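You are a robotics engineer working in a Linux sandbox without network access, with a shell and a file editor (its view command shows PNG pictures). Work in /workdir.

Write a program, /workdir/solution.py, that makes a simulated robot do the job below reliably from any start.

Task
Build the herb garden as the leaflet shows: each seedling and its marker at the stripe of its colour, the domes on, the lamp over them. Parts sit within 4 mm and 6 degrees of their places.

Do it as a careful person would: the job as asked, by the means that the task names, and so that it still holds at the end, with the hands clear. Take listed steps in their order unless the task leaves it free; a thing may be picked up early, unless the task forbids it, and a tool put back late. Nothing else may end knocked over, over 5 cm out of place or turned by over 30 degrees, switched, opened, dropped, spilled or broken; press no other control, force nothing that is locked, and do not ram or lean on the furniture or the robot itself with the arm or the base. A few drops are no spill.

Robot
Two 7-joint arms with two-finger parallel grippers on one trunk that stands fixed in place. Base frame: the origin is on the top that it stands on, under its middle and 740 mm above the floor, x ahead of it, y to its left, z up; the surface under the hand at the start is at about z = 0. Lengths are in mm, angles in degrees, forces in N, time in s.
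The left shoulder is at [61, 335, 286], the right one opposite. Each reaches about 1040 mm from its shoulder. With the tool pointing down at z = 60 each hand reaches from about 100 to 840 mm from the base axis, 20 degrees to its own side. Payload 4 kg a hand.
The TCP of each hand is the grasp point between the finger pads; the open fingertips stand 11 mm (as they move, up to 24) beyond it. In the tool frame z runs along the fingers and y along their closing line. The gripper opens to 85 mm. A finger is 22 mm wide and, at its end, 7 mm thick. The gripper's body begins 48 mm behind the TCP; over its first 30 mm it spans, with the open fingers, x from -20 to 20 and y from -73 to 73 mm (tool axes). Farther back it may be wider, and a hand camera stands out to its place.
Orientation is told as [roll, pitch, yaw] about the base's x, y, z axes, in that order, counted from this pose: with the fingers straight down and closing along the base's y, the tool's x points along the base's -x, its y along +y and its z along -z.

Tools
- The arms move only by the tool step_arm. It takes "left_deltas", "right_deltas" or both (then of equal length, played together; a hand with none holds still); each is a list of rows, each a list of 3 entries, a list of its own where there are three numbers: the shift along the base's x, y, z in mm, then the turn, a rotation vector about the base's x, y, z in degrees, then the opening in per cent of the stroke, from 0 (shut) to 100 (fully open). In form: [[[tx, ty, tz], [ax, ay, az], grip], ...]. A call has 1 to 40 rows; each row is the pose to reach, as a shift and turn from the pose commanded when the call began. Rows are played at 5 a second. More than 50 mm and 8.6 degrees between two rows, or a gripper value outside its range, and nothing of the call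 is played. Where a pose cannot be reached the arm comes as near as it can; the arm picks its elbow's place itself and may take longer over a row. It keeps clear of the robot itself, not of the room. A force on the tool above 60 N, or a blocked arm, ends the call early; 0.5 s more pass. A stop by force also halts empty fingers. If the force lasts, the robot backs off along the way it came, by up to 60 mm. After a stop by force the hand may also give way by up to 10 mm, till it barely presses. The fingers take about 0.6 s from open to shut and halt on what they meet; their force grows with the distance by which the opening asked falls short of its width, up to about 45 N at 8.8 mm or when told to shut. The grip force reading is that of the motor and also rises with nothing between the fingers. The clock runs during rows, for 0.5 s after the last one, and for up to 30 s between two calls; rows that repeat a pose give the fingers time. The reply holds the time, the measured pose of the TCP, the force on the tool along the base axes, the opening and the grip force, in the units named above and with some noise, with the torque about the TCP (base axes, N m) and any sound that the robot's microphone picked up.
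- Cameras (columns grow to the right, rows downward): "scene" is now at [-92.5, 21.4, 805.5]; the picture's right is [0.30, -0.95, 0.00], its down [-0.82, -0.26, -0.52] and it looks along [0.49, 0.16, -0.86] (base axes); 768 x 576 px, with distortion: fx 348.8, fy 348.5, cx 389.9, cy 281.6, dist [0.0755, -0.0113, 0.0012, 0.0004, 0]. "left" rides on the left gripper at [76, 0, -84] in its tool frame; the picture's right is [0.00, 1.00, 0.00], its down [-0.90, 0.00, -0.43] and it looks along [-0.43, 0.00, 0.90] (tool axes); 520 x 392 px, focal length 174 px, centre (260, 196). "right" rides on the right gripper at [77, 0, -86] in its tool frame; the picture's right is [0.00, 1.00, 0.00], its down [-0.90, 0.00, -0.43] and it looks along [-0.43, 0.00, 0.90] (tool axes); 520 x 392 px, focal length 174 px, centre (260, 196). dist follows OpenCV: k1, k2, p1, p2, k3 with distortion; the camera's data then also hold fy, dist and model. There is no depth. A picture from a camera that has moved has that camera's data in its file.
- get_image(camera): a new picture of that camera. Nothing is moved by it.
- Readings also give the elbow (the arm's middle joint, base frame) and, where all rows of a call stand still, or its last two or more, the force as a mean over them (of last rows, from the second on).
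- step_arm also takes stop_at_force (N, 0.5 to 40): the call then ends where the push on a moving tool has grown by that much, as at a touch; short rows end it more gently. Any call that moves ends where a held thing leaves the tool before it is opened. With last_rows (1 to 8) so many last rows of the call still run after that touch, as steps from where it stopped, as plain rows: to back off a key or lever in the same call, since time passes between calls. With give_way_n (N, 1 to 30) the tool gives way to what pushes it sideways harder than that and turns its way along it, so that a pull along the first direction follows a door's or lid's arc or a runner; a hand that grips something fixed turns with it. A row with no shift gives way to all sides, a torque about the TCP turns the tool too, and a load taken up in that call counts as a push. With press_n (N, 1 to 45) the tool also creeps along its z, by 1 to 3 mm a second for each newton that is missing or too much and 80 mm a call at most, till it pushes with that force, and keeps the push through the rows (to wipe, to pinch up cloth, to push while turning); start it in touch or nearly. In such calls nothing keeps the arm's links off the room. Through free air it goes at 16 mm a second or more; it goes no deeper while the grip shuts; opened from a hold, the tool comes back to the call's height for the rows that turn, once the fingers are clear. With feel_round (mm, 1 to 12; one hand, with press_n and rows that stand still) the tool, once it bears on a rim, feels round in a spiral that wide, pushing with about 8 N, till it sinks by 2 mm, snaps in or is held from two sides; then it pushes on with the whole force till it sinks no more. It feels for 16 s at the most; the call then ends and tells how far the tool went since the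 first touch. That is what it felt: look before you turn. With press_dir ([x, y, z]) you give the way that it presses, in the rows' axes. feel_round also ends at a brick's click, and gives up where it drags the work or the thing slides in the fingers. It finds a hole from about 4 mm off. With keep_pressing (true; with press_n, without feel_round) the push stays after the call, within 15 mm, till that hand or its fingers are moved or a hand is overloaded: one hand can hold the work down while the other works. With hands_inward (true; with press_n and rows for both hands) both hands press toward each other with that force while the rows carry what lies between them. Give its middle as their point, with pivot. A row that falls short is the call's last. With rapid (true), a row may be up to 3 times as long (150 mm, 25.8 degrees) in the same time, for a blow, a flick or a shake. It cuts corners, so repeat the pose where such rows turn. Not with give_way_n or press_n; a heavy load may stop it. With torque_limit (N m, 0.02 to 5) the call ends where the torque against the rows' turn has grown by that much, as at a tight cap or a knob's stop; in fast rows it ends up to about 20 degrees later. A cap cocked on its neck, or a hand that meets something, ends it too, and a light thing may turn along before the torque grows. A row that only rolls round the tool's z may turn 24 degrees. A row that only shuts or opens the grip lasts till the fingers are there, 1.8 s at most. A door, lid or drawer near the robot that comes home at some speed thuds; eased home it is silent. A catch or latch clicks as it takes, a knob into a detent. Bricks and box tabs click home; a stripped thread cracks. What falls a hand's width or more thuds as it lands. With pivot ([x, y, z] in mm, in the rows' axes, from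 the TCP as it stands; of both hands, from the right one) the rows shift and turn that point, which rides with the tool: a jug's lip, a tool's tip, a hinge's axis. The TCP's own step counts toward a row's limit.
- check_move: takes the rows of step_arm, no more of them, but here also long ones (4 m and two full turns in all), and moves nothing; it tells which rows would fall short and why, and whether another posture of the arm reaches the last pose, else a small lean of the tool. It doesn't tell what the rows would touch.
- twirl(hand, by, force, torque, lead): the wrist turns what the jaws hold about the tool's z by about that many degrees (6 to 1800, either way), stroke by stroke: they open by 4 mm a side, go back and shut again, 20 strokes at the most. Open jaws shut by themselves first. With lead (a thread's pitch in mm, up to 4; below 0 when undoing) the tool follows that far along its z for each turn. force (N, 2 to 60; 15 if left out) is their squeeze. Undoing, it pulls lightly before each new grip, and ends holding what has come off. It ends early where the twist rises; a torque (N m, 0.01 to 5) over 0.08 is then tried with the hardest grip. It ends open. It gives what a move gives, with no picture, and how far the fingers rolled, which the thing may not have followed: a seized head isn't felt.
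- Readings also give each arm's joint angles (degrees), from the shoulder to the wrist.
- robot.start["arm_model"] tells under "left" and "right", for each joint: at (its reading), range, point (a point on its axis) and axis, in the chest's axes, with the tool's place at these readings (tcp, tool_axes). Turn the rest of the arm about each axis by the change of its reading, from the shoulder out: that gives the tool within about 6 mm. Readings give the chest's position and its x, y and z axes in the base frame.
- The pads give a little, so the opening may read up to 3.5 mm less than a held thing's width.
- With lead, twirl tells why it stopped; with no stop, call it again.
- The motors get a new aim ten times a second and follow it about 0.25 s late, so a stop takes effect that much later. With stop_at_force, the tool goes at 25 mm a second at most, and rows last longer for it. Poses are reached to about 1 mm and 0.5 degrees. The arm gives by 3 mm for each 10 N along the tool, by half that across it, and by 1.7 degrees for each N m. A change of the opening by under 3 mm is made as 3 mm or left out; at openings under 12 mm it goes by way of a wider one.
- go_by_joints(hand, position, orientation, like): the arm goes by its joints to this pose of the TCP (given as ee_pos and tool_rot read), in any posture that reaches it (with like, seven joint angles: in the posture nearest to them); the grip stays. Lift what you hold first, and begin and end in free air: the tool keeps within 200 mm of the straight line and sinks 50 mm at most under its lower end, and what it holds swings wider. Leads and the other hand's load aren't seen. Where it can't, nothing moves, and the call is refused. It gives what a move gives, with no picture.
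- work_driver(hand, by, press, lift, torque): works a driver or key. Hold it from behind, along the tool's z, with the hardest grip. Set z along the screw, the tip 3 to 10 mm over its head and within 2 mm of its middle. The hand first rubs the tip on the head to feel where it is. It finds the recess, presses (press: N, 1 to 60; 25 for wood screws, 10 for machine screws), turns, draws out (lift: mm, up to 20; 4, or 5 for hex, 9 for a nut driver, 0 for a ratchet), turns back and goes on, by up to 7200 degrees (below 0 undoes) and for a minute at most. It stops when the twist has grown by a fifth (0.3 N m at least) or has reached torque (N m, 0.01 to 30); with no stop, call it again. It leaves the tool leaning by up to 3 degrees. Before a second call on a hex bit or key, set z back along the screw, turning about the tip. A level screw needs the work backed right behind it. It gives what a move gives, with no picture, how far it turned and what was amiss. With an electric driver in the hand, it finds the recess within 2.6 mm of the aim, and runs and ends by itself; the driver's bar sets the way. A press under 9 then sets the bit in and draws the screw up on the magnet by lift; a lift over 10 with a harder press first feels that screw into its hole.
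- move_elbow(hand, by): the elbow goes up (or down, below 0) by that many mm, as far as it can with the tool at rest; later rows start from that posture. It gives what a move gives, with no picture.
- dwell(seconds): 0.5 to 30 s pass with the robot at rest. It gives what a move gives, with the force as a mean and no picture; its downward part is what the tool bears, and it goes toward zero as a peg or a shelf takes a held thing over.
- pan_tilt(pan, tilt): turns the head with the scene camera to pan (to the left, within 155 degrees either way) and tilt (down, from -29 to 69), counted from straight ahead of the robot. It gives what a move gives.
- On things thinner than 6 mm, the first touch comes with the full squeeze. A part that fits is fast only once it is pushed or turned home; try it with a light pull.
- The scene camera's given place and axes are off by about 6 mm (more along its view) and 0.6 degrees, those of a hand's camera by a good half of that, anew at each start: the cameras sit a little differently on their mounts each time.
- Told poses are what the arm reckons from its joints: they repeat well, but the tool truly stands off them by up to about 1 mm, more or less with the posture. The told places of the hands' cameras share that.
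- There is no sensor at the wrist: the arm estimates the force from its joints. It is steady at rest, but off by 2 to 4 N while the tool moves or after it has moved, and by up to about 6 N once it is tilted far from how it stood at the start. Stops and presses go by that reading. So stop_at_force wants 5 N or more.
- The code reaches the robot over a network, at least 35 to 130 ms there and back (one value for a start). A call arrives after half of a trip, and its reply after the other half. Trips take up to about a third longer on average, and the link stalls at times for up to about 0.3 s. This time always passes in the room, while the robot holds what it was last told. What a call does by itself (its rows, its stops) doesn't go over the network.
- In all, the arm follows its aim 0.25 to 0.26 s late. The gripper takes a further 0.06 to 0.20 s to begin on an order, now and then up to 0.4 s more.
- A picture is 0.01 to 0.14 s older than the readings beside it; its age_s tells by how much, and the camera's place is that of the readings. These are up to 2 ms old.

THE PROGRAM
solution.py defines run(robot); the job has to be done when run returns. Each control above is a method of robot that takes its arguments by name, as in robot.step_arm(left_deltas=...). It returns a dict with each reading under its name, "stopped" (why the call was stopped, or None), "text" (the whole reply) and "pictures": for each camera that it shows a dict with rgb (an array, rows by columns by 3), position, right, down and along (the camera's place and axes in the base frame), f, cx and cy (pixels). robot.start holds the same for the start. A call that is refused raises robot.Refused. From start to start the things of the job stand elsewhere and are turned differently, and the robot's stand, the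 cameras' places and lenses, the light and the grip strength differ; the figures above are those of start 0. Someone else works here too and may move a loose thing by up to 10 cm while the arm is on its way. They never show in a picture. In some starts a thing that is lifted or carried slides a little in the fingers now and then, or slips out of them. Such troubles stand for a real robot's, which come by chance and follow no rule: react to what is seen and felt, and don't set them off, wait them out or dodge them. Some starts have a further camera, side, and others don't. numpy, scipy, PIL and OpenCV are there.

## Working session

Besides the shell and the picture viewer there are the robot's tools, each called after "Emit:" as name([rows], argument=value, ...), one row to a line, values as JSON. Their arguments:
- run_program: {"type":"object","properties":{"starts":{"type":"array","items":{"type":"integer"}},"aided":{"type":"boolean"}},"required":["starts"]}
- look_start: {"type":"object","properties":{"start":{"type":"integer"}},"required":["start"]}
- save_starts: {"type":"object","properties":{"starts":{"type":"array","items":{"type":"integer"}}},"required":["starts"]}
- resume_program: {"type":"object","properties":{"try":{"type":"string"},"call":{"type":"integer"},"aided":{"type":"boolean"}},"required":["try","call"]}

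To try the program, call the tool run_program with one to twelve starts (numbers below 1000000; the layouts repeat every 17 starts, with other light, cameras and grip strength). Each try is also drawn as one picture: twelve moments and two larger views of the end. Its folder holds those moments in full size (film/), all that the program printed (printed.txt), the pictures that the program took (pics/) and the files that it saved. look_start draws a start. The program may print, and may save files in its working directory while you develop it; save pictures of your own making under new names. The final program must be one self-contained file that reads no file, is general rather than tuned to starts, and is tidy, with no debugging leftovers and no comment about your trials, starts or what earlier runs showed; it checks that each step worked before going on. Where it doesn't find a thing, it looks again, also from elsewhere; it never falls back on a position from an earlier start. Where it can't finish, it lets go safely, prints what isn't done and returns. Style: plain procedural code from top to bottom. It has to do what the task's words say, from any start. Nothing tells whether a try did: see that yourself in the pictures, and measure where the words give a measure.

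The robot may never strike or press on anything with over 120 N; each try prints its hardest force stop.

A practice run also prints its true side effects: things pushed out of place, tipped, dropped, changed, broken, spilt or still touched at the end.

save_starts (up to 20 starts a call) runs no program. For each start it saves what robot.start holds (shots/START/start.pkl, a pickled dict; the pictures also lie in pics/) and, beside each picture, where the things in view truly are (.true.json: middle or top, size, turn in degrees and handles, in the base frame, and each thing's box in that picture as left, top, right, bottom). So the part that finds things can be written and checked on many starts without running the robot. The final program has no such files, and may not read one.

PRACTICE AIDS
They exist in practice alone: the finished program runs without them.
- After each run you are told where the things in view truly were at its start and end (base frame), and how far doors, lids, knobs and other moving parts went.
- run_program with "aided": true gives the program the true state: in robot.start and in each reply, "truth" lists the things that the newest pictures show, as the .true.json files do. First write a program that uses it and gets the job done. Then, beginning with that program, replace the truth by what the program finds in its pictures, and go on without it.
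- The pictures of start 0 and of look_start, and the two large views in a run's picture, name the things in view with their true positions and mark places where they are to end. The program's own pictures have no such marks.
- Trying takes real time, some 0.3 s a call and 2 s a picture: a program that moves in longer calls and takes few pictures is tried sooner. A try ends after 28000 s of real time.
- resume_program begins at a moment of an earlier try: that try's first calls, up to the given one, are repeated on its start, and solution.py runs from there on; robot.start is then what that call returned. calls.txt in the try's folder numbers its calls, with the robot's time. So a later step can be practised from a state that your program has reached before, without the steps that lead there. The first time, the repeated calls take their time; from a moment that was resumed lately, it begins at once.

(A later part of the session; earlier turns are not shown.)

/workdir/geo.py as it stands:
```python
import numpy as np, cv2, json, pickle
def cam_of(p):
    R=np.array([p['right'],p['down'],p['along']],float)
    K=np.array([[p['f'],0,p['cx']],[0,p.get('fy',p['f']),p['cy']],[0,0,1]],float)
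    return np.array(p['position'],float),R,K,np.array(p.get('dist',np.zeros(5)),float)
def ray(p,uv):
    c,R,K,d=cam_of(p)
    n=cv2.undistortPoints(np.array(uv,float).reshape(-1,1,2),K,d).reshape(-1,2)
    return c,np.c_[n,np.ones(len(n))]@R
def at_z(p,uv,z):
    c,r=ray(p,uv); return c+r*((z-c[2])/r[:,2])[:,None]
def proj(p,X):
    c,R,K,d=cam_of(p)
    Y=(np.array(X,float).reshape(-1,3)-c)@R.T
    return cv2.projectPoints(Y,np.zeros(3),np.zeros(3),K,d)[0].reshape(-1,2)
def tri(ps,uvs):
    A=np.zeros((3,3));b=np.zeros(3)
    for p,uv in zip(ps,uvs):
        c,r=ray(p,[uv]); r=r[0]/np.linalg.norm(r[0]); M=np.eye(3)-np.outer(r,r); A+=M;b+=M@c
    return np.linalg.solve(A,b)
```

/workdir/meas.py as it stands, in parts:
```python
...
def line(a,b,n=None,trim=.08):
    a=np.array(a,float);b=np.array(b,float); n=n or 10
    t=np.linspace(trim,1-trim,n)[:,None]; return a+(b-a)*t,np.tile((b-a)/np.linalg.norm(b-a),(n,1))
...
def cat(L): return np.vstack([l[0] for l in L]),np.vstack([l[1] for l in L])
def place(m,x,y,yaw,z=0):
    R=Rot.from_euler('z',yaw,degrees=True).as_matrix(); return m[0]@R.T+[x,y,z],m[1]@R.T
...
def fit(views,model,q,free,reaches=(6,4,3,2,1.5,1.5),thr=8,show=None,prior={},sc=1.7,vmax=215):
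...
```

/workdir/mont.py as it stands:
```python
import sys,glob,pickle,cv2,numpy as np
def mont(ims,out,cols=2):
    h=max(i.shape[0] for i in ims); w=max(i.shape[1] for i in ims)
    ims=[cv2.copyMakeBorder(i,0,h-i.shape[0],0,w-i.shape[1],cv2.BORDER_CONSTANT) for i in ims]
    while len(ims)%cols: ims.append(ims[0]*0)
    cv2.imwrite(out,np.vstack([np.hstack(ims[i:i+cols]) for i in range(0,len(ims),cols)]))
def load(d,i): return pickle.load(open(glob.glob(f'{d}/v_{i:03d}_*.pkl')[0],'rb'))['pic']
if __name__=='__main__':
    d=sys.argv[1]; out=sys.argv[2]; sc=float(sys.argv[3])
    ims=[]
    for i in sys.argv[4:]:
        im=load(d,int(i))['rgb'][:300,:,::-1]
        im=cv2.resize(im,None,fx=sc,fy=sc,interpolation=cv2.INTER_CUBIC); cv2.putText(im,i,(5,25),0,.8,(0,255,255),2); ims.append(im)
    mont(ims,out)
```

View /workdir/tmp/a.png

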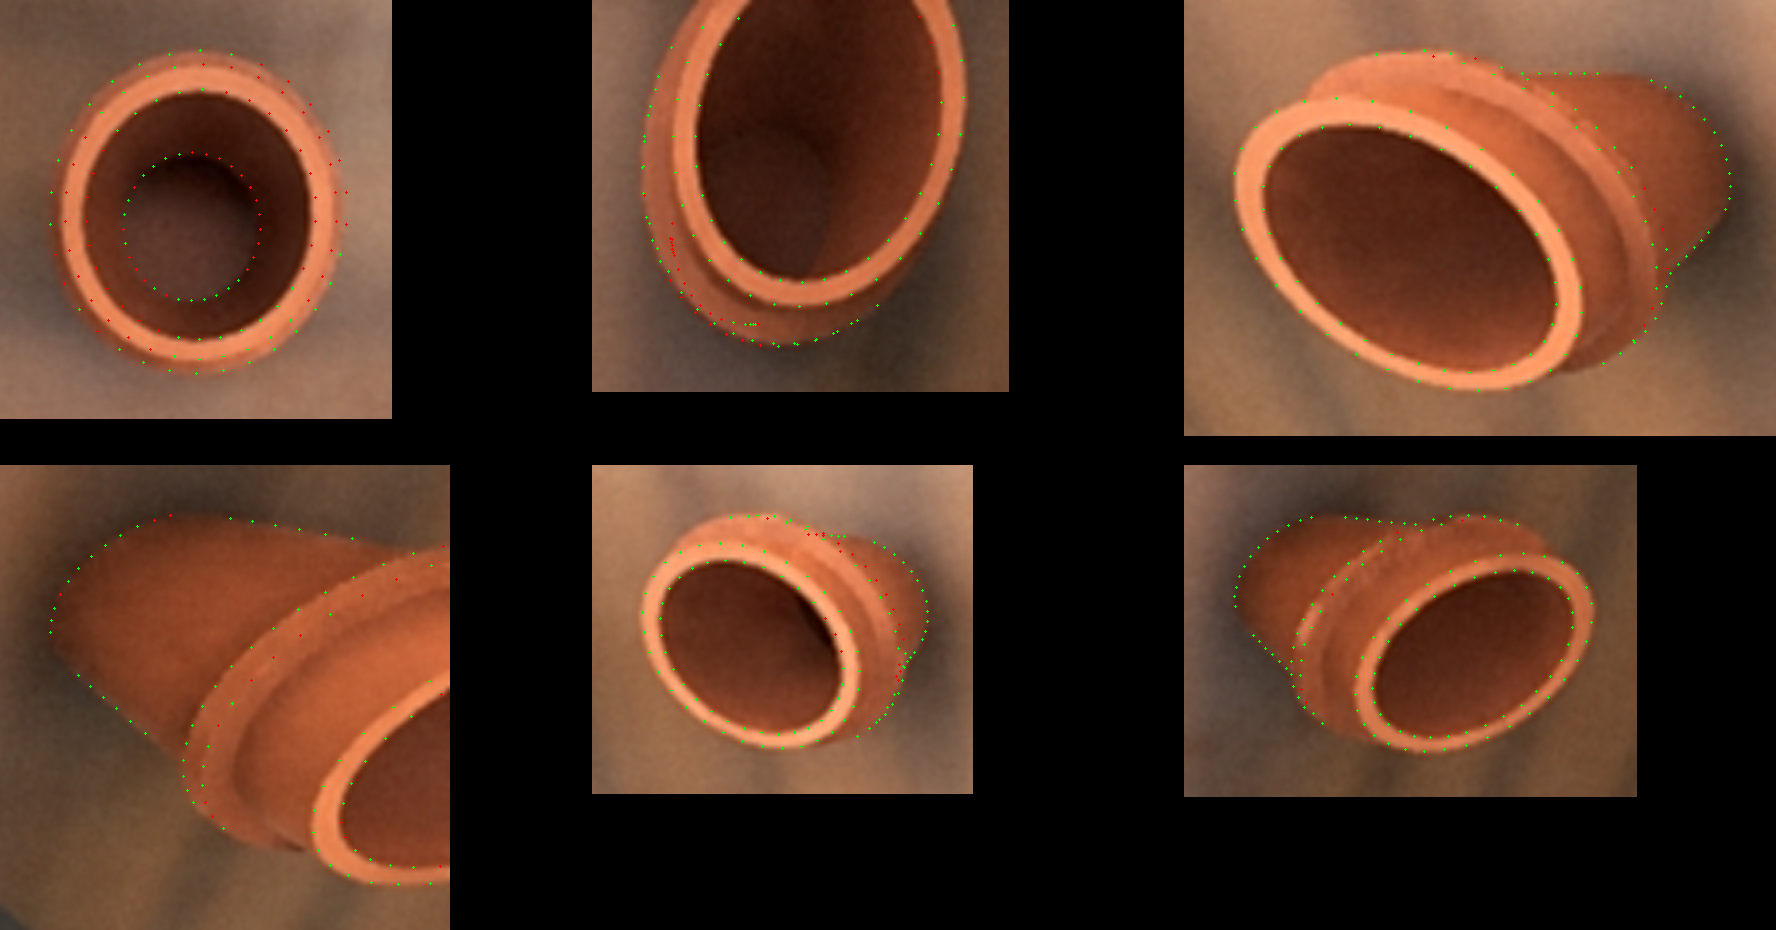

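View /workdir/tmp/b.png

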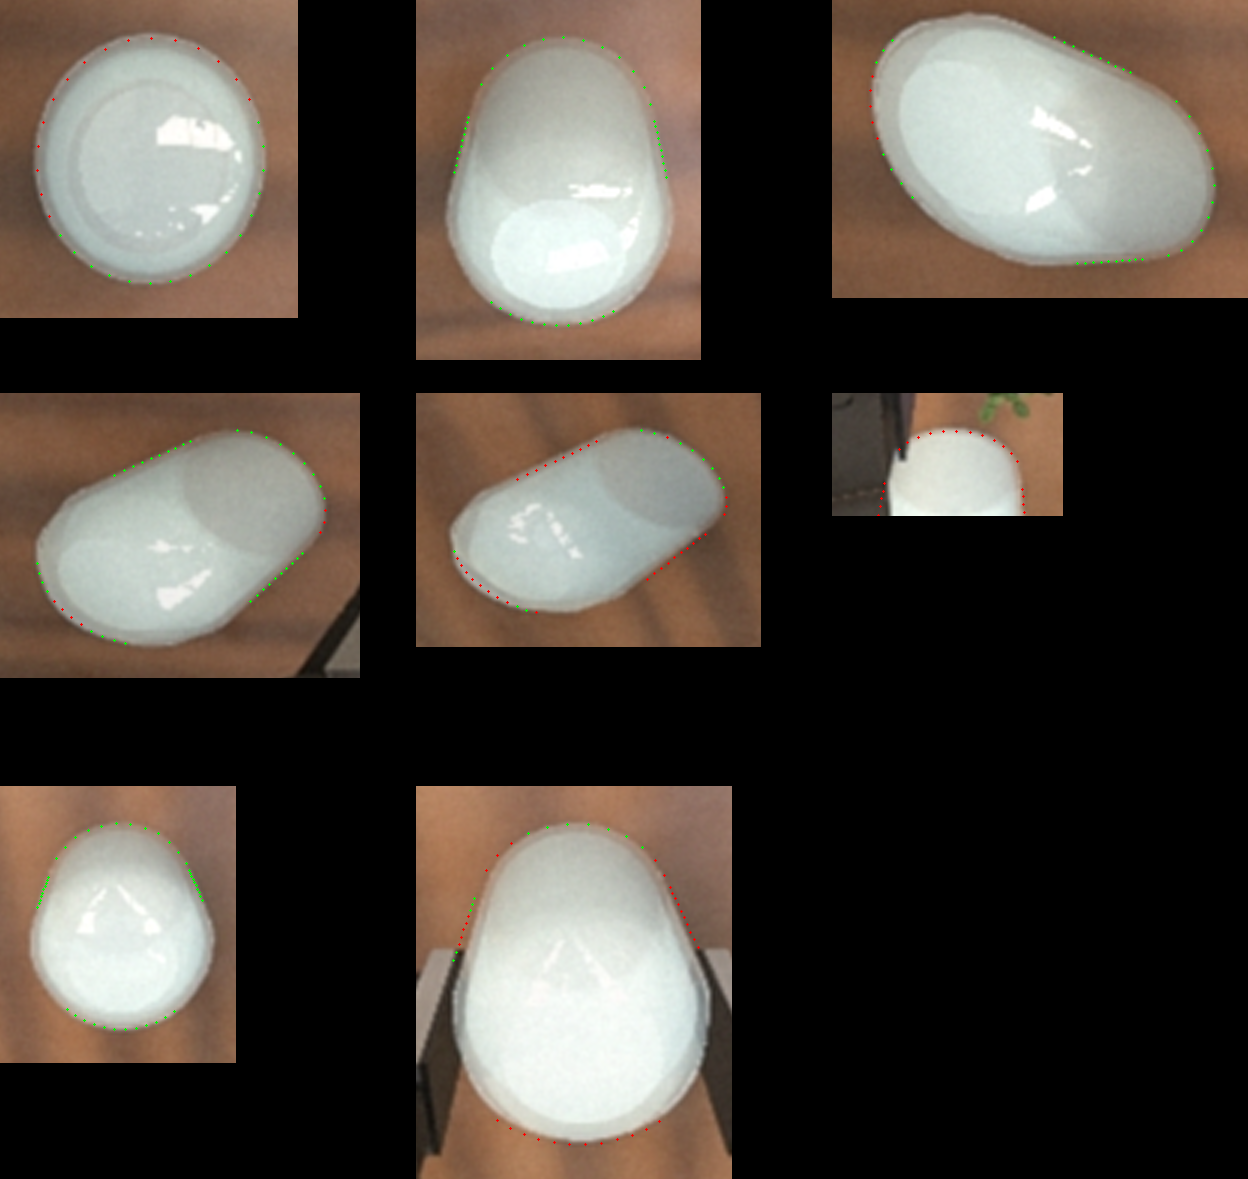

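```bash
cd /workdir; cat > m4.py <<'E'
from m3 import *
q=json.load(open('tmp/q2.json'))
def boxe(x0,x1,y0,y1,z0,z1,c,n=8,only=None):
    # visible edges of a box seen from c (part frame)
    lo=np.array([x0,y0,z0]);hi=np.array([x1,y1,z1]);L=[]
    for a in range(3):
        b,d=[(1,2),(0,2),(0,1)][a]
        for sb in(0,1):
            for sd in(0,1):
                vb=c[b]>hi[b] if sb else c[b]<lo[b]; vd=c[d]>hi[d] if sd else c[d]<lo[d]
                p=lo.copy().astype(float);p[b]=(lo,hi)[sb][b];p[d]=(lo,hi)[sd][d];r=p.copy();r[a]=hi[a]
                P,T=line(p,r,n,.15)
                if not(vb or vd): P=P+[0,0,-1e4]
                L.append((P,T))
    return cat(L)
def loc(c,x,y,a):
    return Rot.from_euler('z',-a,degrees=True).apply(c-[x,y,0])
def rack(q,key,c):
    c=loc(c,*Q0)
    m=[boxe(q['x0'],q['x1'],-q['rw'],q['rw'],0,q['rz'],c,14)]
    for i in(-1,0,1):
        x=i*q['mp']; m+=[boxe(x-q['ml'],x+q['ml'],-q['mt'],q['mt'],q['mz1'],q['mz'],c,5),boxe(x-q['mfl'],x+q['mfl'],-q['mf'],q['mf'],q['mz0'],q['mz1'],c,5)]
    m.append(boxe(q['px']-q['pw'],q['px']+q['pw'],-q['pw'],q['pw'],q['rz'],196,c,10))
    return place(cat(m),q['rx'],q['ry'],q['ra'])
def lamp(q,key,c):
    c=loc(c,*Q0)
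    m=[boxe(-q['ll'],q['ll'],-q['lw'],q['lw'],q['lz0'],q['lz'],c,14),boxe(-q['sw'],q['sw'],q['s0'],q['s1'],q['sz0'],q['sz'],c,8),boxe(-q['sw'],q['sw'],q['lw'],q['s0'],q['az0'],q['az'],c,8)]
    return place(cat(m),q['lx'],q['ly'],q['la'])
if __name__=='__main__':
  d='runs/004_start1'; e='runs/007_start1'
  q|=dict(rx=377.,ry=259.,ra=-117.,x0=-128.,x1=75.,rw=22.,rz=30.,mp=52.,ml=17.,mt=2.,mz1=33.,mz=58.,mfl=17.,mf=5.,mz0=30.,px=-102.,pw=7.)
  Q0=(377,259,-117)
  V=[(load(d,i),'L','') for i in(4,5,6,7)]+[(load(e,i),'L','') for i in(19,)]
  q=fit(V,rack,q,['rx','ry','ra','x0','x1','rw','rz','px'],reaches=(6,4,3),thr=5)
  q=fit(V,rack,q,['rx','ry','ra','x0','x1','rw','rz','px','mp','ml','mt','mz1','mz','mfl','mf','mz0','pw'],reaches=(2,1.5,1.5),thr=5,show='tmp/a.png',sc=2)
  q|=dict(lx=405.,ly=-5.,la=-90.,ll=110.,lw=15.,lz0=0.,lz=25.,sw=12.5,s0=50.,s1=75.,sz0=0.,sz=25.,az0=10.,az=25.)
  Q0=(405,-5,-90)
  V=[(load(d,i),'L','') for i in(13,14,10,11,12,8)]
  q=fit(V,lamp,q,['lx','ly','la'],reaches=(6,4,3),thr=5)
  q=fit(V,lamp,q,['lx','ly','la','ll','lw','lz','sw','s0','s1','sz','az'],reaches=(3,2,1.5,1.5),thr=5,show='tmp/b.png',sc=2)
  json.dump(q,open('tmp/q3.json','w'))
E
time python3 m4.py 2>&1| cut -c1-520
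```

```text
n 2552 mad 0.477 rx=378.00(0.02) ry=258.34(0.02) ra=-117.05(0.02) x0=-126.96(0.07) x1=75.62(0.11) rw=24.76(0.03) rz=29.81(0.10) px=-102.26(0.05)
n 2522 mad 0.35 rx=377.96(0.02) ry=258.34(0.03) ra=-117.11(0.02) x0=-127.00(0.10) x1=75.81(0.11) rw=24.77(0.04) rz=29.53(0.20) px=-102.03(0.05) mp=51.93(0.04) ml=16.70(0.04) mt=1.93(0.04) mz1=32.28(0.14) mz=58.50(0.09) mfl=16.91(0.04) mf=4.70(0.05) mz0=31.08(0.18) pw=6.67(0.03)
n 998 mad 0.786 lx=405.50(0.04) ly=-5.12(0.04) la=-90.66(0.04)
n 943 mad 0.353 lx=405.89(0.04) ly=-5.64(0.03) la=-90.19(0.03) ll=109.18(0.08) lw=15.11(0.04) lz=23.16(0.10) sw=12.36(0.03) s0=48.99(0.07) s1=74.09(0.16) sz=25.51(0.10) az=25.27(0.09)
real	0m9.030s
user	0m14.269s
sys	0m0.076s
```

View /workdir/tmp/a.png

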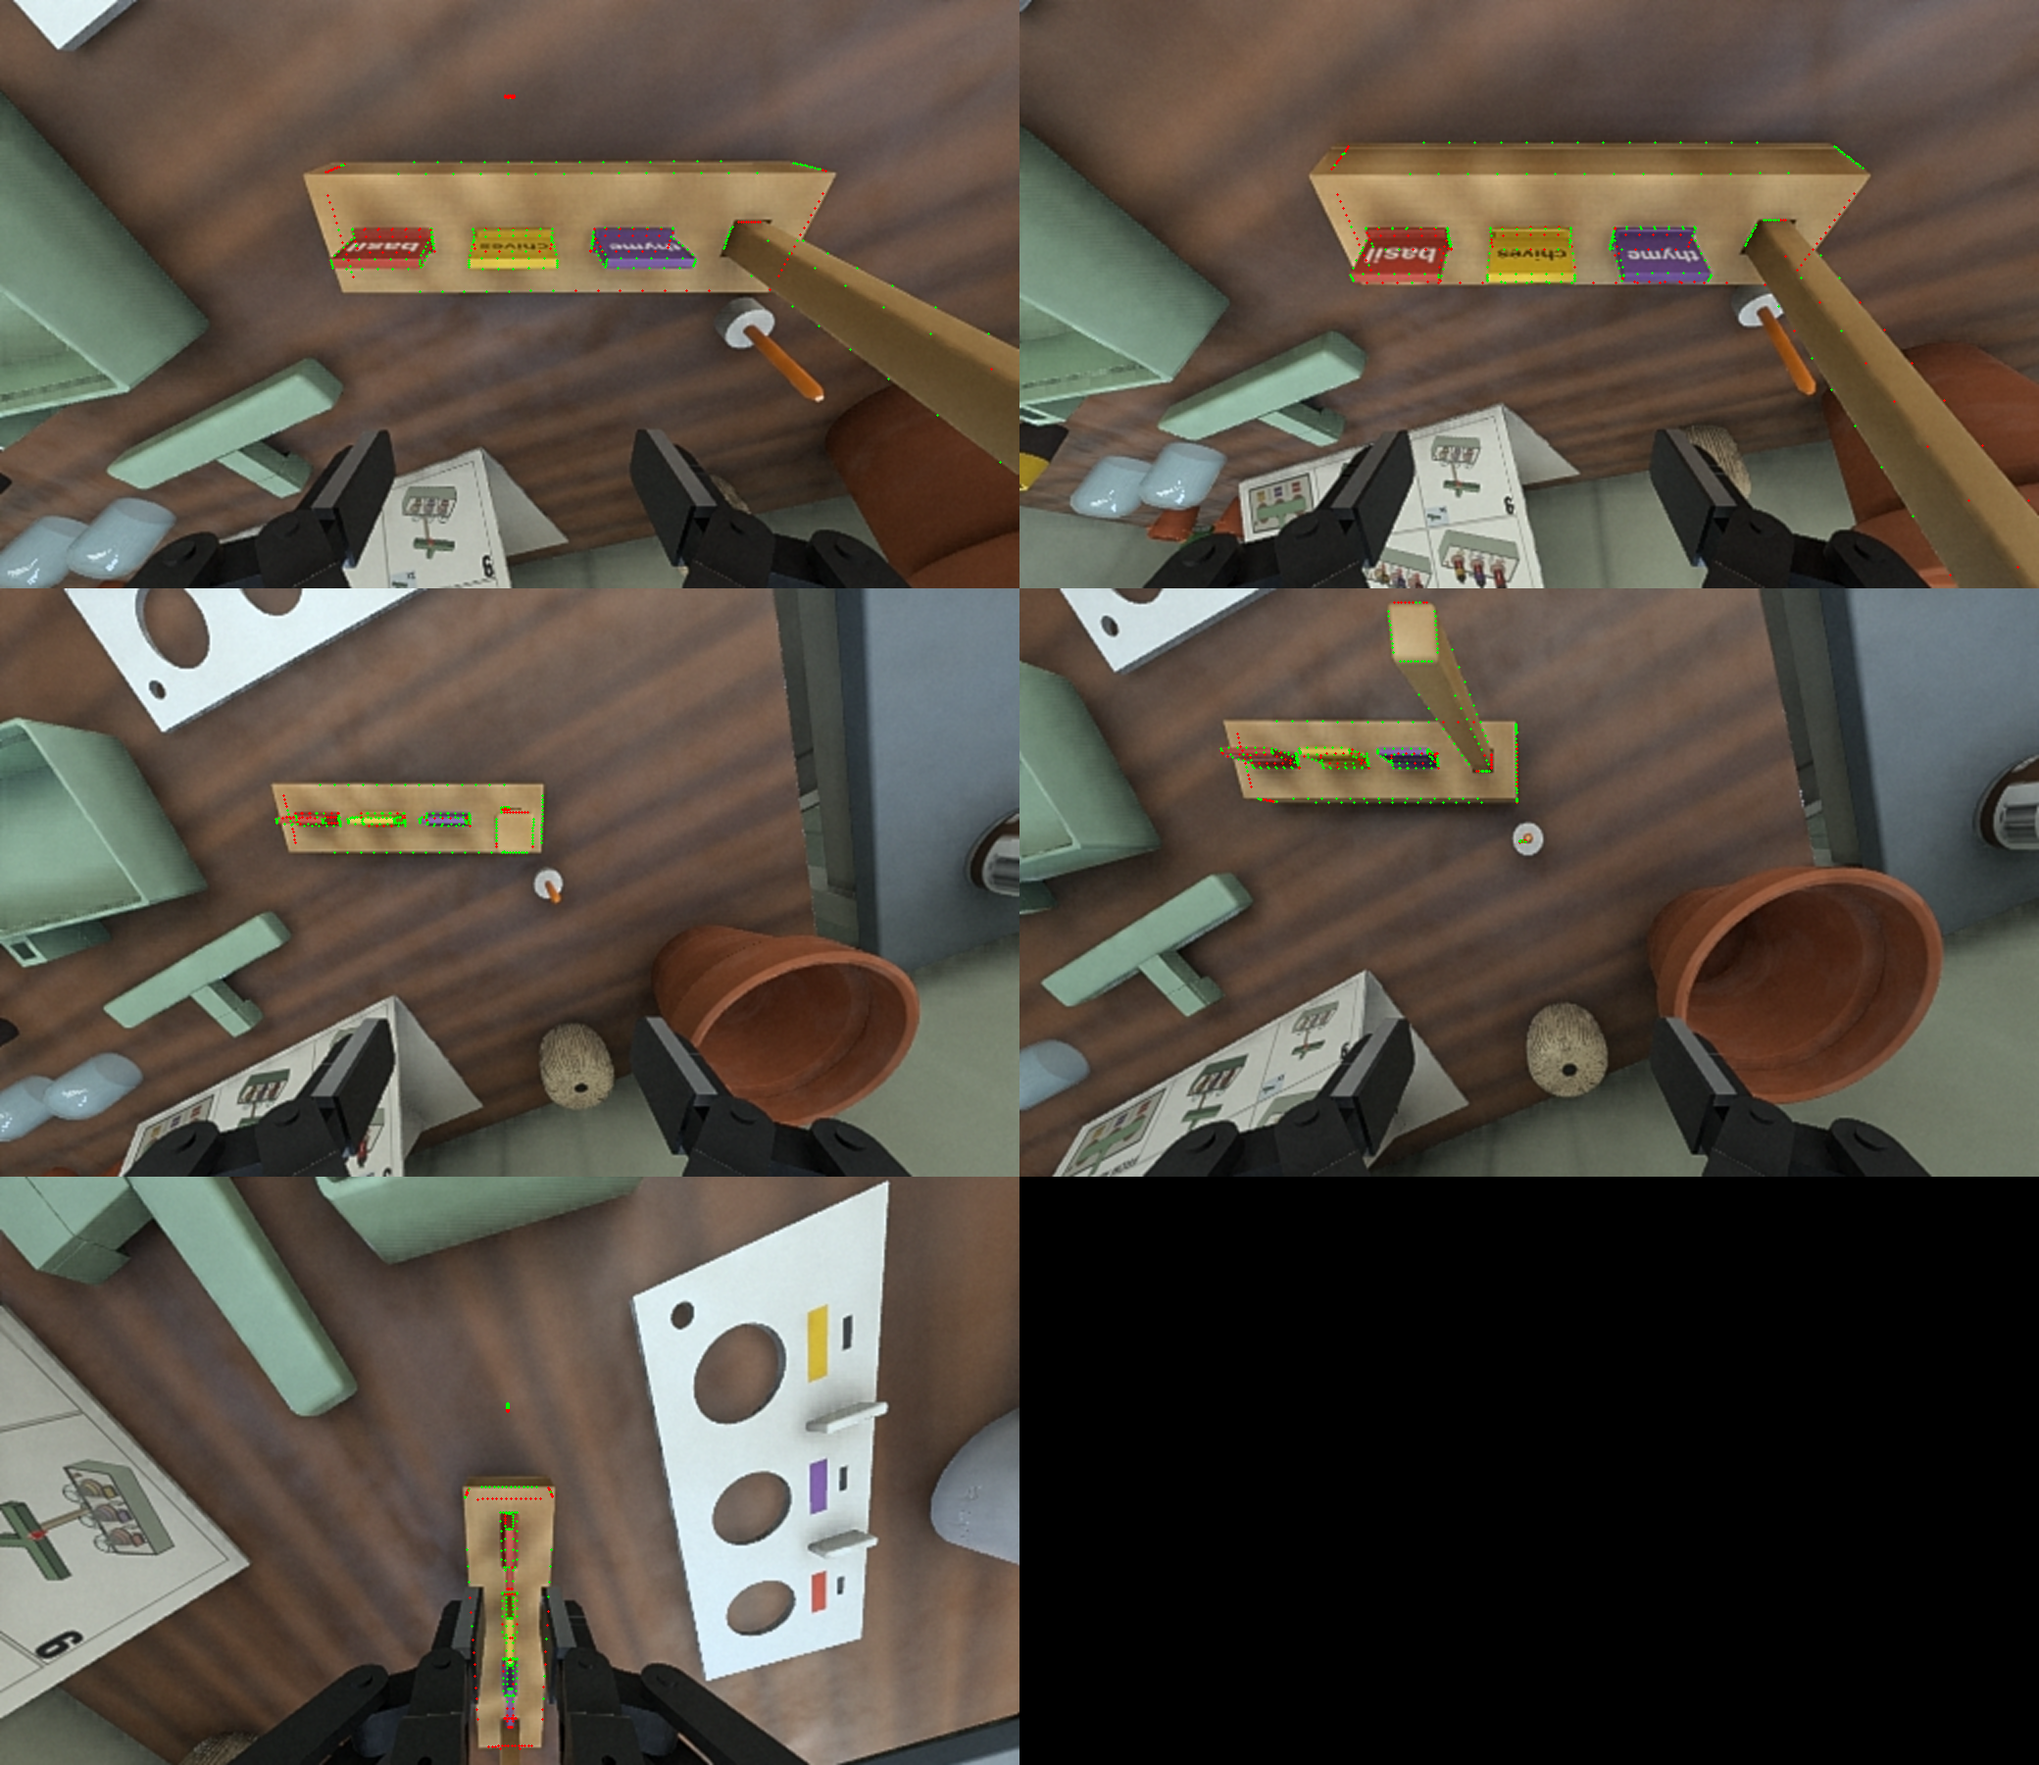

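View /workdir/tmp/b.png

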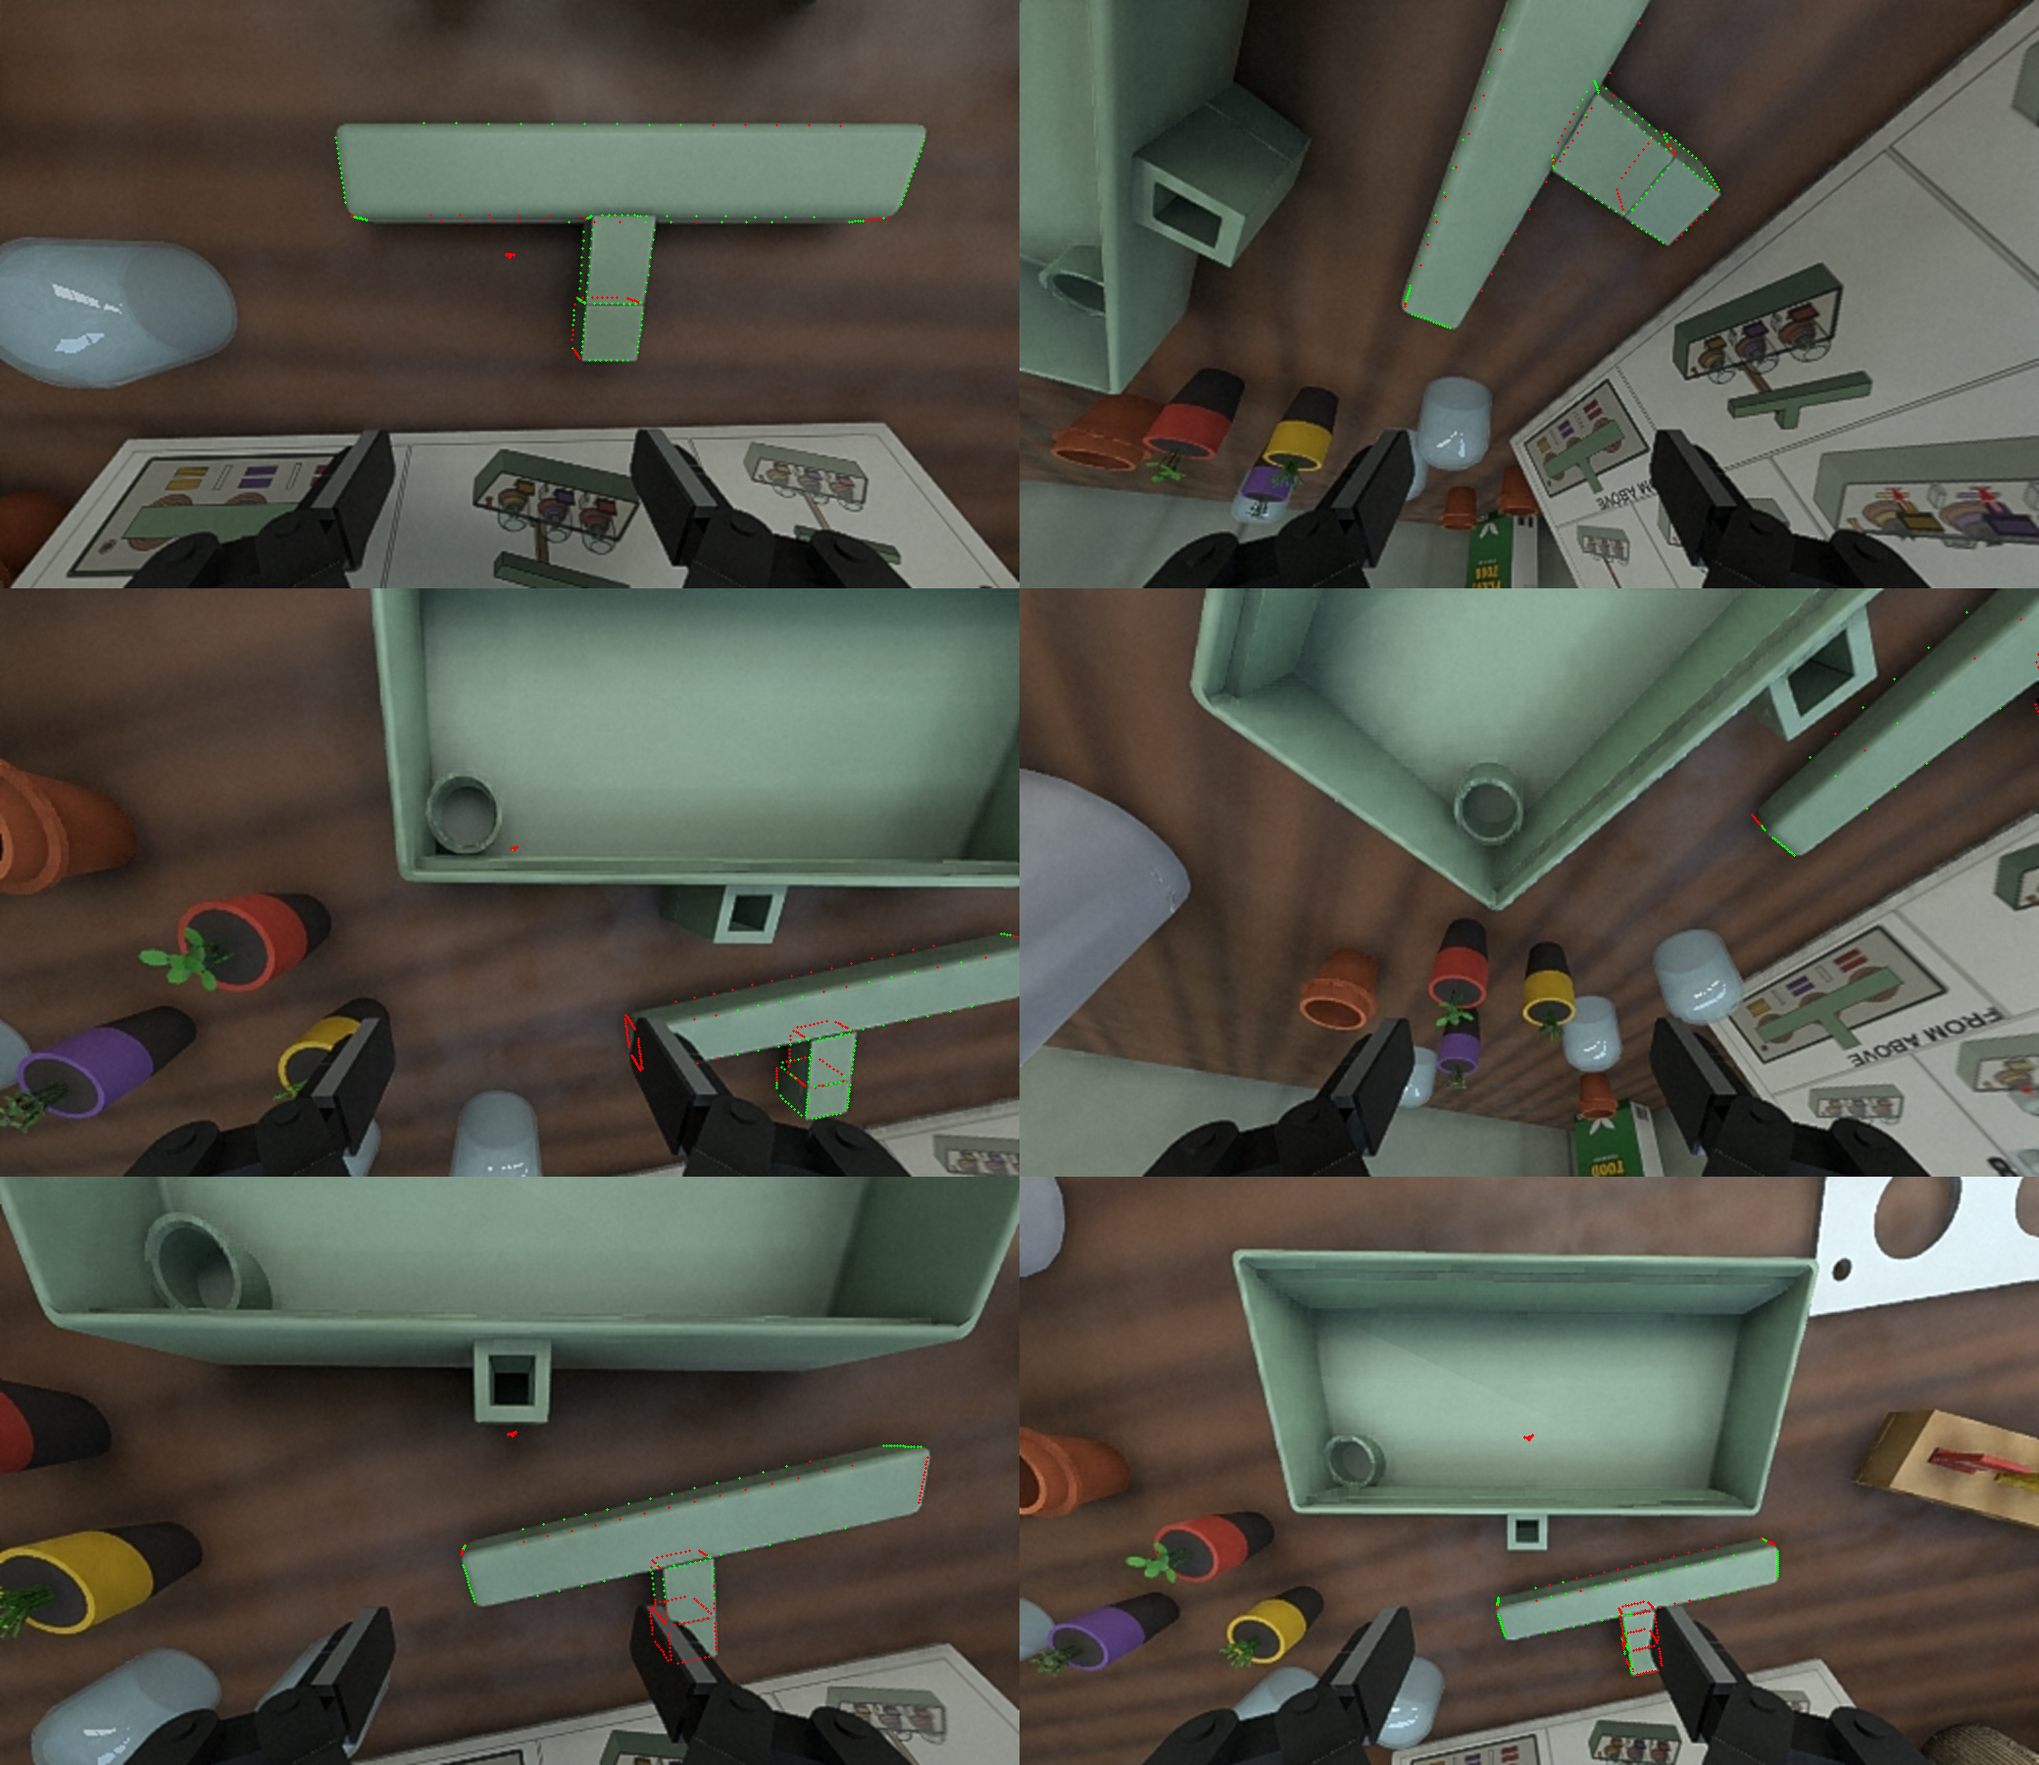

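```bash
cd /workdir; python3 - <<'E'
import pickle
st=pickle.load(open('shots/1/start.pkl','rb'))
for h in('left','right'):
    m=st['arm_model'][h]
    print(h,{k:(v if k!='joints' else [(j['range']) for j in v]) for k,v in m.items()} if isinstance(m,dict) else m)
print([k for k in st])
for s in range(17):
    st=pickle.load(open(f'shots/{s}/start.pkl','rb'))
    print(s,st['left_ee_pos'],st['left_joint angles'],st['right_ee_pos'],st['right_joint angles'],st['pictures']['scene']['position'],st['left_tool_rot'][2],st['right_tool_rot'][2])
E
grep -n "^grip\|^J" runs/007_start1/printed.txt | cut -c1-200; python3 mont.py runs/006_start1 tmp/a.png 1.5 4 5 6 7
```

```text
left {'at': [5.82, 22.91, -34.39, 85.23, 13.11, 75.9, 138.72], 'range': [[-175.0, 175.0], [-126.0, 126.0], [-175.0, 175.0], [2.0, 145.0], [-175.0, 175.0], [-117.0, 117.0], [-175.0, 175.0]], 'point': [[60.0, 330.0, -128.3], [60.5, 335.3, 0.0], [142.7, 333.4, 193.8], [220.3, 320.2, 389.0], [368.3, 181.9, 339.7], [445.4, 113.9, 313.9], [445.3, 113.8, 146.4]], 'axis': [[0.0, 0.0, -1.0], [0.1015, 0.9948, 0.0], [0.3872, -0.0395, 0.9211], [0.6014, 0.7681, -0.2199], [0.7286, -0.6401, -0.2435], [0.6601, 0.7512, 0.0002], [0.0002, 0.0001, -1.0]], 'slides': [False, False, False, False, False, False, False], 'tcp': [445.3, 113.8, 4.4], 'tool_axes': [[-1.0, 0.0005, -0.0002], [0.0005, 1.0, 0.0001], [0.0002, 0.0001, -1.0]]}
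right {'at': [-34.77, 32.94, -73.94, 86.1, 31.69, 84.64, 140.46], 'range': [[-175.0, 175.0], [-126.0, 126.0], [-175.0, 175.0], [2.0, 145.0], [-175.0, 175.0], [-117.0, 117.0], [-175.0, 175.0]], 'point': [[60.0, -330.0, -128.3], [56.9, -334.4, 0.0], [147.3, -404.9, 176.6], [238.0, -465.8, 356.5], [394.8, -329.2, 340.4], [476.0, -261.8, 330.6], [476.0, -261.7, 163.1]], 'axis': [[0.0, 0.0, 1.0], [0.5703, 0.8214, 0.0], [-0.4467, 0.3101, -0.8392], [-0.5047, 0.6872, 0.5226], [-0.7675, -0.6343, 0.093], [-0.6371, 0.7708, -0.0006], [-0.0007, 0.0002, 1.0]], 'slides': [False, False, False, False, False, False, False], 'tcp': [476.1, -261.8, 21.1], 'tool_axes': [[-1.0, -0.0007, -0.0007], [-0.0007, 1.0, -0.0002], [0.0007, -0.0002, -1.0]]}
['stopped', 'text', 't', 'left_ee_pos', 'left_tool_rot', 'left_wrist_force', 'left_moment', 'left_grip_width', 'left_gripper_force', 'left_joint angles', 'left_elbow', 'right_ee_pos', 'right_tool_rot', 'right_wrist_force', 'right_moment', 'right_grip_width', 'right_gripper_force', 'right_joint angles', 'right_elbow', 'chest position', 'chest axes', 'head pan, tilt', 'pictures', 'arm_model']
0 [424.3, 461.6, 331.0] [6.6, 11.3, 33.1, 90.9, -6.3, 79.7, -152.9] [374.7, 29.2, 369.3] [48.3, 22.9, -0.5, 66.2, 0.1, 91.0, 131.2] [-92.5  21.4 805.5] 0.0 0.0
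1 [445.3, 114.0, 290.0] [5.8, 22.9, -34.4, 85.2, 13.1, 75.9, 138.7] [476.3, -261.6, 306.9] [-34.8, 32.9, -73.9, 86.1, 31.7, 84.6, 140.5] [-91.7  -7.4 803.5] 0.0 0.1
2 [469.1, 414.9, 340.7] [35.8, 25.1, 73.4, 84.7, -23.9, 88.0, -142.7] [376.1, -5.5, 336.1] [45.8, 19.5, 0.4, 77.2, -0.1, 83.3, 134.6] [-91.7  10.2 803.7] -0.3 0.0
3 [455.5, -59.5, 370.9] [38.6, 36.6, -14.9, 44.2, 8.9, 100.1, 130.9] [448.8, -519.0, 291.5] [2.6, 20.2, 40.6, 88.9, -13.4, 75.9, -140.5] [-98.3 -24.6 801.3] -0.1 0.0
4 [416.3, 194.7, 288.1] [-5.3, 14.1, -32.6, 96.4, 7.8, 71.9, 151.0] [429.6, -164.4, 298.3] [-8.6, 19.5, -44.8, 90.6, 14.0, 75.7, 141.9] [-89.   -1.7 805.8] 0.1 0.0
5 [366.9, 84.0, 328.3] [21.8, 12.9, -21.3, 88.8, 4.7, 79.1, 136.5] [485.6, -245.0, 305.6] [-27.9, 29.7, -63.2, 84.1, 26.5, 82.3, 144.1] [-1.020e+02 -5.000e-01  7.945e+02] 0.0 -0.1
6 [457.9, -44.6, 371.5] [44.5, 34.0, 3.0, 47.5, -1.6, 98.5, 137.7] [393.3, -499.9, 346.2] [0.2, 9.0, 32.8, 90.6, -4.8, 82.0, -146.9] [-96.4 -21.5 801.9] 0.1 0.2
7 [381.7, 497.5, 358.4] [-10.8, 6.6, 19.5, 90.3, -2.2, 83.4, -149.6] [375.6, 19.4, 300.5] [50.0, 22.7, 3.5, 79.0, -1.4, 78.3, 133.6] [-96.7  23.3 802.2] 0.0 0.1
8 [451.9, 302.6, 286.6] [-46.2, 37.4, -85.6, 93.9, 37.5, 84.2, 137.3] [439.5, -136.1, 345.7] [4.2, 18.5, -32.4, 80.1, 9.9, 84.2, 143.7] [-92.9  11.5 802.9] 0.1 0.0
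9 [456.5, -56.4, 371.1] [46.8, 35.3, 6.6, 45.3, -3.9, 99.5, 137.9] [402.4, -432.1, 289.9] [46.0, 23.1, 87.2, 102.5, -23.7, 77.6, -133.6] [-96.9 -21.9 801.6] 0.1 0.0
10 [432.5, 616.5, 262.6] [-26.3, 24.2, 17.2, 84.7, -7.3, 72.2, -135.8] [452.7, 83.8, 321.9] [46.7, 37.4, 0.7, 50.5, -0.4, 92.0, 133.8] [-93.5  16.7 803.3] 0.1 0.0
11 [421.8, 622.8, 285.9] [-33.3, 22.5, 8.6, 82.2, -3.4, 75.5, -137.9] [376.4, 4.2, 300.7] [46.3, 21.3, 0.0, 81.1, 0.0, 77.6, 133.6] [-102.9   10.5  794.5] 0.0 0.0
12 [472.8, 582.7, 289.6] [-10.0, 26.8, 34.8, 78.6, -15.2, 79.2, -135.2] [374.6, 32.4, 344.0] [51.4, 23.2, 4.1, 70.3, -1.6, 86.6, 132.4] [-93.4  36.3 811.1] 0.0 0.0
13 [447.5, 308.4, 282.6] [-47.8, 37.1, -85.8, 95.2, 37.2, 83.3, 138.0] [368.5, -75.9, 359.4] [28.2, 12.6, -14.3, 83.0, 3.1, 84.8, 137.5] [-99.5   9.5 796.9] 0.0 0.0
14 [536.2, 90.4, 290.2] [10.9, 35.0, -30.6, 65.5, 17.1, 83.6, 141.2] [433.8, -326.9, 307.6] [121.8, -38.3, 82.6, 97.3, 38.0, 88.9, 137.9] [-95.1  -9.3 800.5] 0.1 0.1
15 [393.1, 239.4, 340.1] [-44.2, 33.9, -98.1, 93.7, 33.5, 91.3, 125.2] [449.8, -95.8, 278.8] [11.0, 24.3, -29.9, 84.3, 12.3, 74.6, 138.1] [-94.4   7.5 800.9] 0.2 0.0
16 [459.9, -4.6, 371.2] [38.9, 29.7, -1.8, 54.9, 1.0, 95.3, 139.6] [504.2, -487.1, 291.5] [9.4, 27.1, 46.3, 81.3, -19.5, 79.9, -142.8] [-95.8 -18.5 801.6] 0.0 0.0
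1:J right 4.0 [ 0.   0.  -0.3] [ -3.   6.  -0. 102.   0.  72.  93.] [-6.3, 5.7, -3.1, 102.0, 0.3, 72.3, 93.3] None
2:J left 7.4 [-0.2  0.  -0.2] [34. 14.  0. 86. -0. 80. 86.] [30.8, 14.0, -4.2, 86.1, 1.1, 79.9, 84.8] None
5:J left 12.5 [-0.5 -0.3  0.3] [ 44.  29.   0.  70.  -0.  80. 156.] [42.5, 29.5, -2.7, 70.0, 1.2, 80.6, 154.7] None
32:grip 0 44.0 26.2
40:grip 85 72.8 0.1
46:grip 0 37.6 29.5
53:grip 65 55.2 0.1
59:grip 62 51.6 21.5
111:grip 85 72.4 0.1
186:grip 0 0.0 23.3
332:grip 55 46.4 0.1
360:J left 124.0 [ 0.2 -0.1 -0.1] [  5.   5.  -0.  98.   0.  78. 115.] [-1.3, 4.8, -6.9, 97.3, 0.7, 77.9, 114.2] None
361:J right 128.1 [ 0.1 -0.2 -0.2] [ 40.  28.  -0.  70.   0.  81. 150.] [39.2, 28.6, -1.3, 69.9, 0.4, 81.7, 149.5] None
366:grip 0 4.0 25.2
374:grip 25 20.8 0.2
```

View /workdir/tmp/a.png

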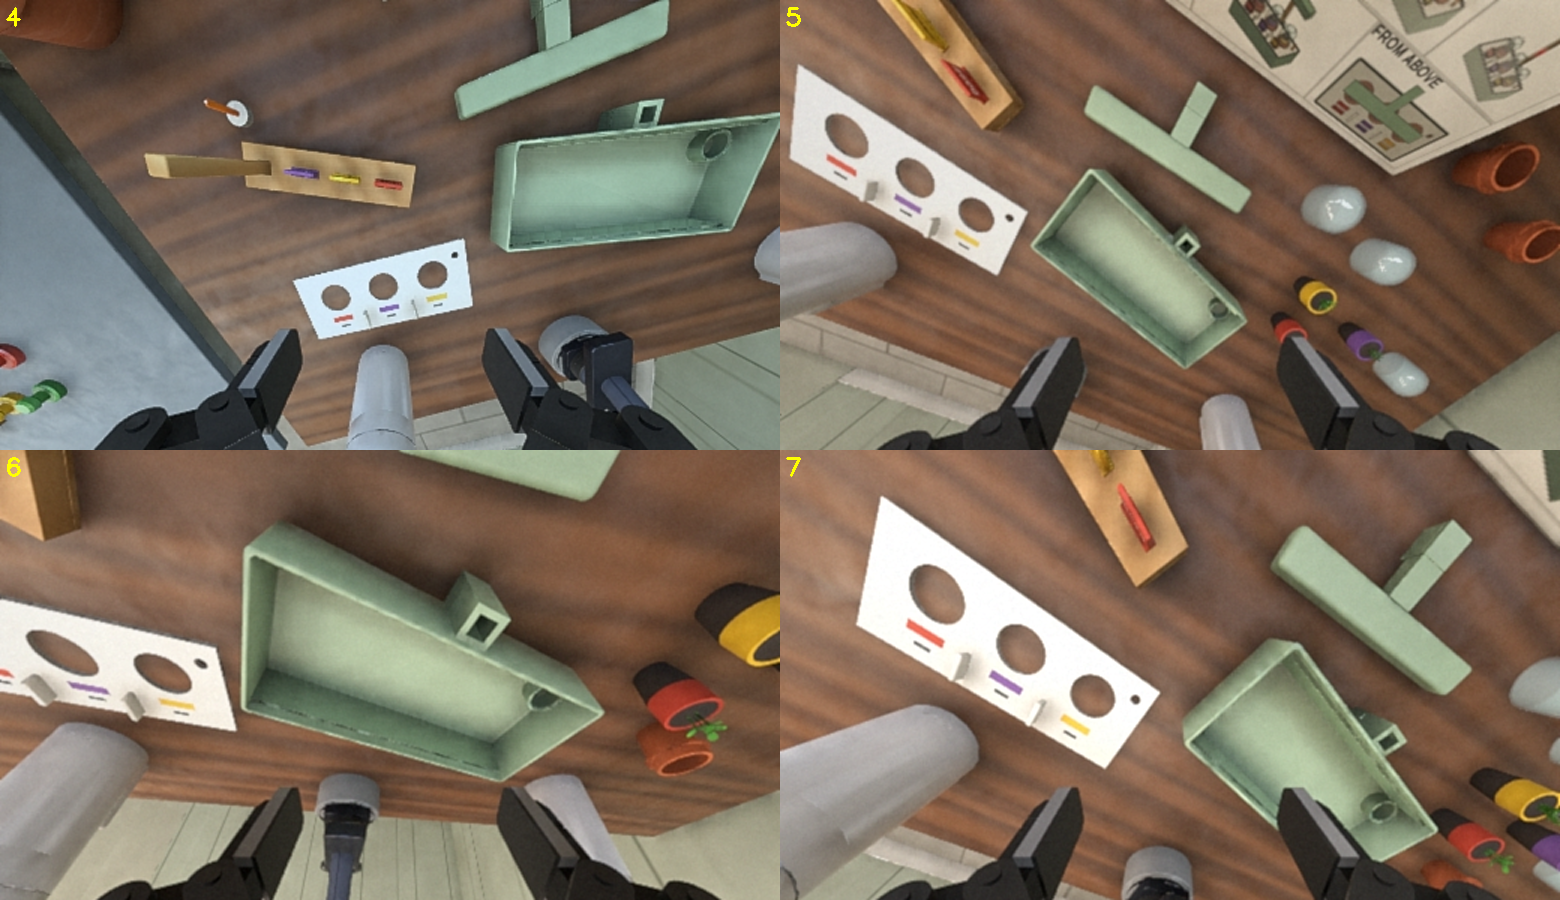

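```bash
cd /workdir; sed -n 55,66p runs/007_start1/printed.txt | cut -c1-330; python3 - <<'E'
from geo import *
from mont import *
a=load('runs/006_start1',4); b=load('runs/006_start1',6)
print(a['rgb'].shape)
ims=[cv2.resize(p['rgb'][180:,:,::-1],None,fx=1.7,fy=1.7) for p in(a,b)]
out=[]
for p in(a,b):
    im=cv2.resize(p['rgb'][:,:,::-1],None,fx=3,fy=3,interpolation=cv2.INTER_CUBIC)
    for z,r in((0,55),(45,55),(100,40),(150,40),(200,22),(300,22),(400,22)):
        t=np.radians(np.arange(0,360,15)); uv=proj(p,np.c_[r*np.cos(t),r*np.sin(t),z+0*t])
        for u in uv: cv2.circle(im,tuple((u*3).astype(int).tolist()),2,(0,255,0),-1)
    out.append(im[550:,900:1500] if p is a else im[550:,400:1000])
mont(out,'tmp/a.png')
E
```

```text
right t 67.6 to [ 328. -396.  300.] err [-0.2  0.6 -0.9] [ 0.1 -0.   0. ] F [-1.8, -0.6, 0.2] w 55.2 0.1 [-10.9, -3.2, 2.9, 111.2, 0.1, 72.1, 103.7] None []
right t 69.7 to [ 438. -328.  300.] err [-1.2 -1.   0.9] [-0.1 -0.1 -0.1] F [0.2, 0.5, 1.1] w 72.4 0.0 [-2.3, 10.3, -2.9, 96.2, 0.7, 73.4, 79.2] None []
right t 72.0 to [ 438. -328.  110.] err [ 1.   0.5 -0.5] [0. 0. 0.] F [-0.7, 0.0, -0.3] w 72.4 0.1 [-0.1, 25.8, -0.6, 115.6, 0.7, 38.5, 78.9] None []
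right t 74.9 to [ 438. -328.   50.] err [ 0.1 -0.2  0.4] [-0.1  0.1 -0. ] F [-0.7, 0.4, 0.7] w 72.4 0.1 [-0.3, 33.3, -0.8, 118.8, 1.2, 27.9, 78.5] None []
grip 62 51.6 21.5
right t 77.8 to [ 438. -328.  100.] err [  0.2   0.  -19.9] [0. 0. 0.] F [-0.6, 1.1, 0.4] w 53.2 0.1 [-0.6, 29.3, -1.1, 117.5, 1.3, 33.2, 78.4] stopped in row 2 (right hand): the held thing left the tool; the commanded pose is now the measured one []
t: 77.8
left_ee_pos: [450.4, 0.0, 299.4]
left_tool_rot: [0.4, -45.3, -10.5]
left_wrist_force: [-2.8, -0.2, -0.6]
left_moment: [-0.03, -0.42, 0.02]
left_grip_width: 85.2
(392, 520, 3)
```

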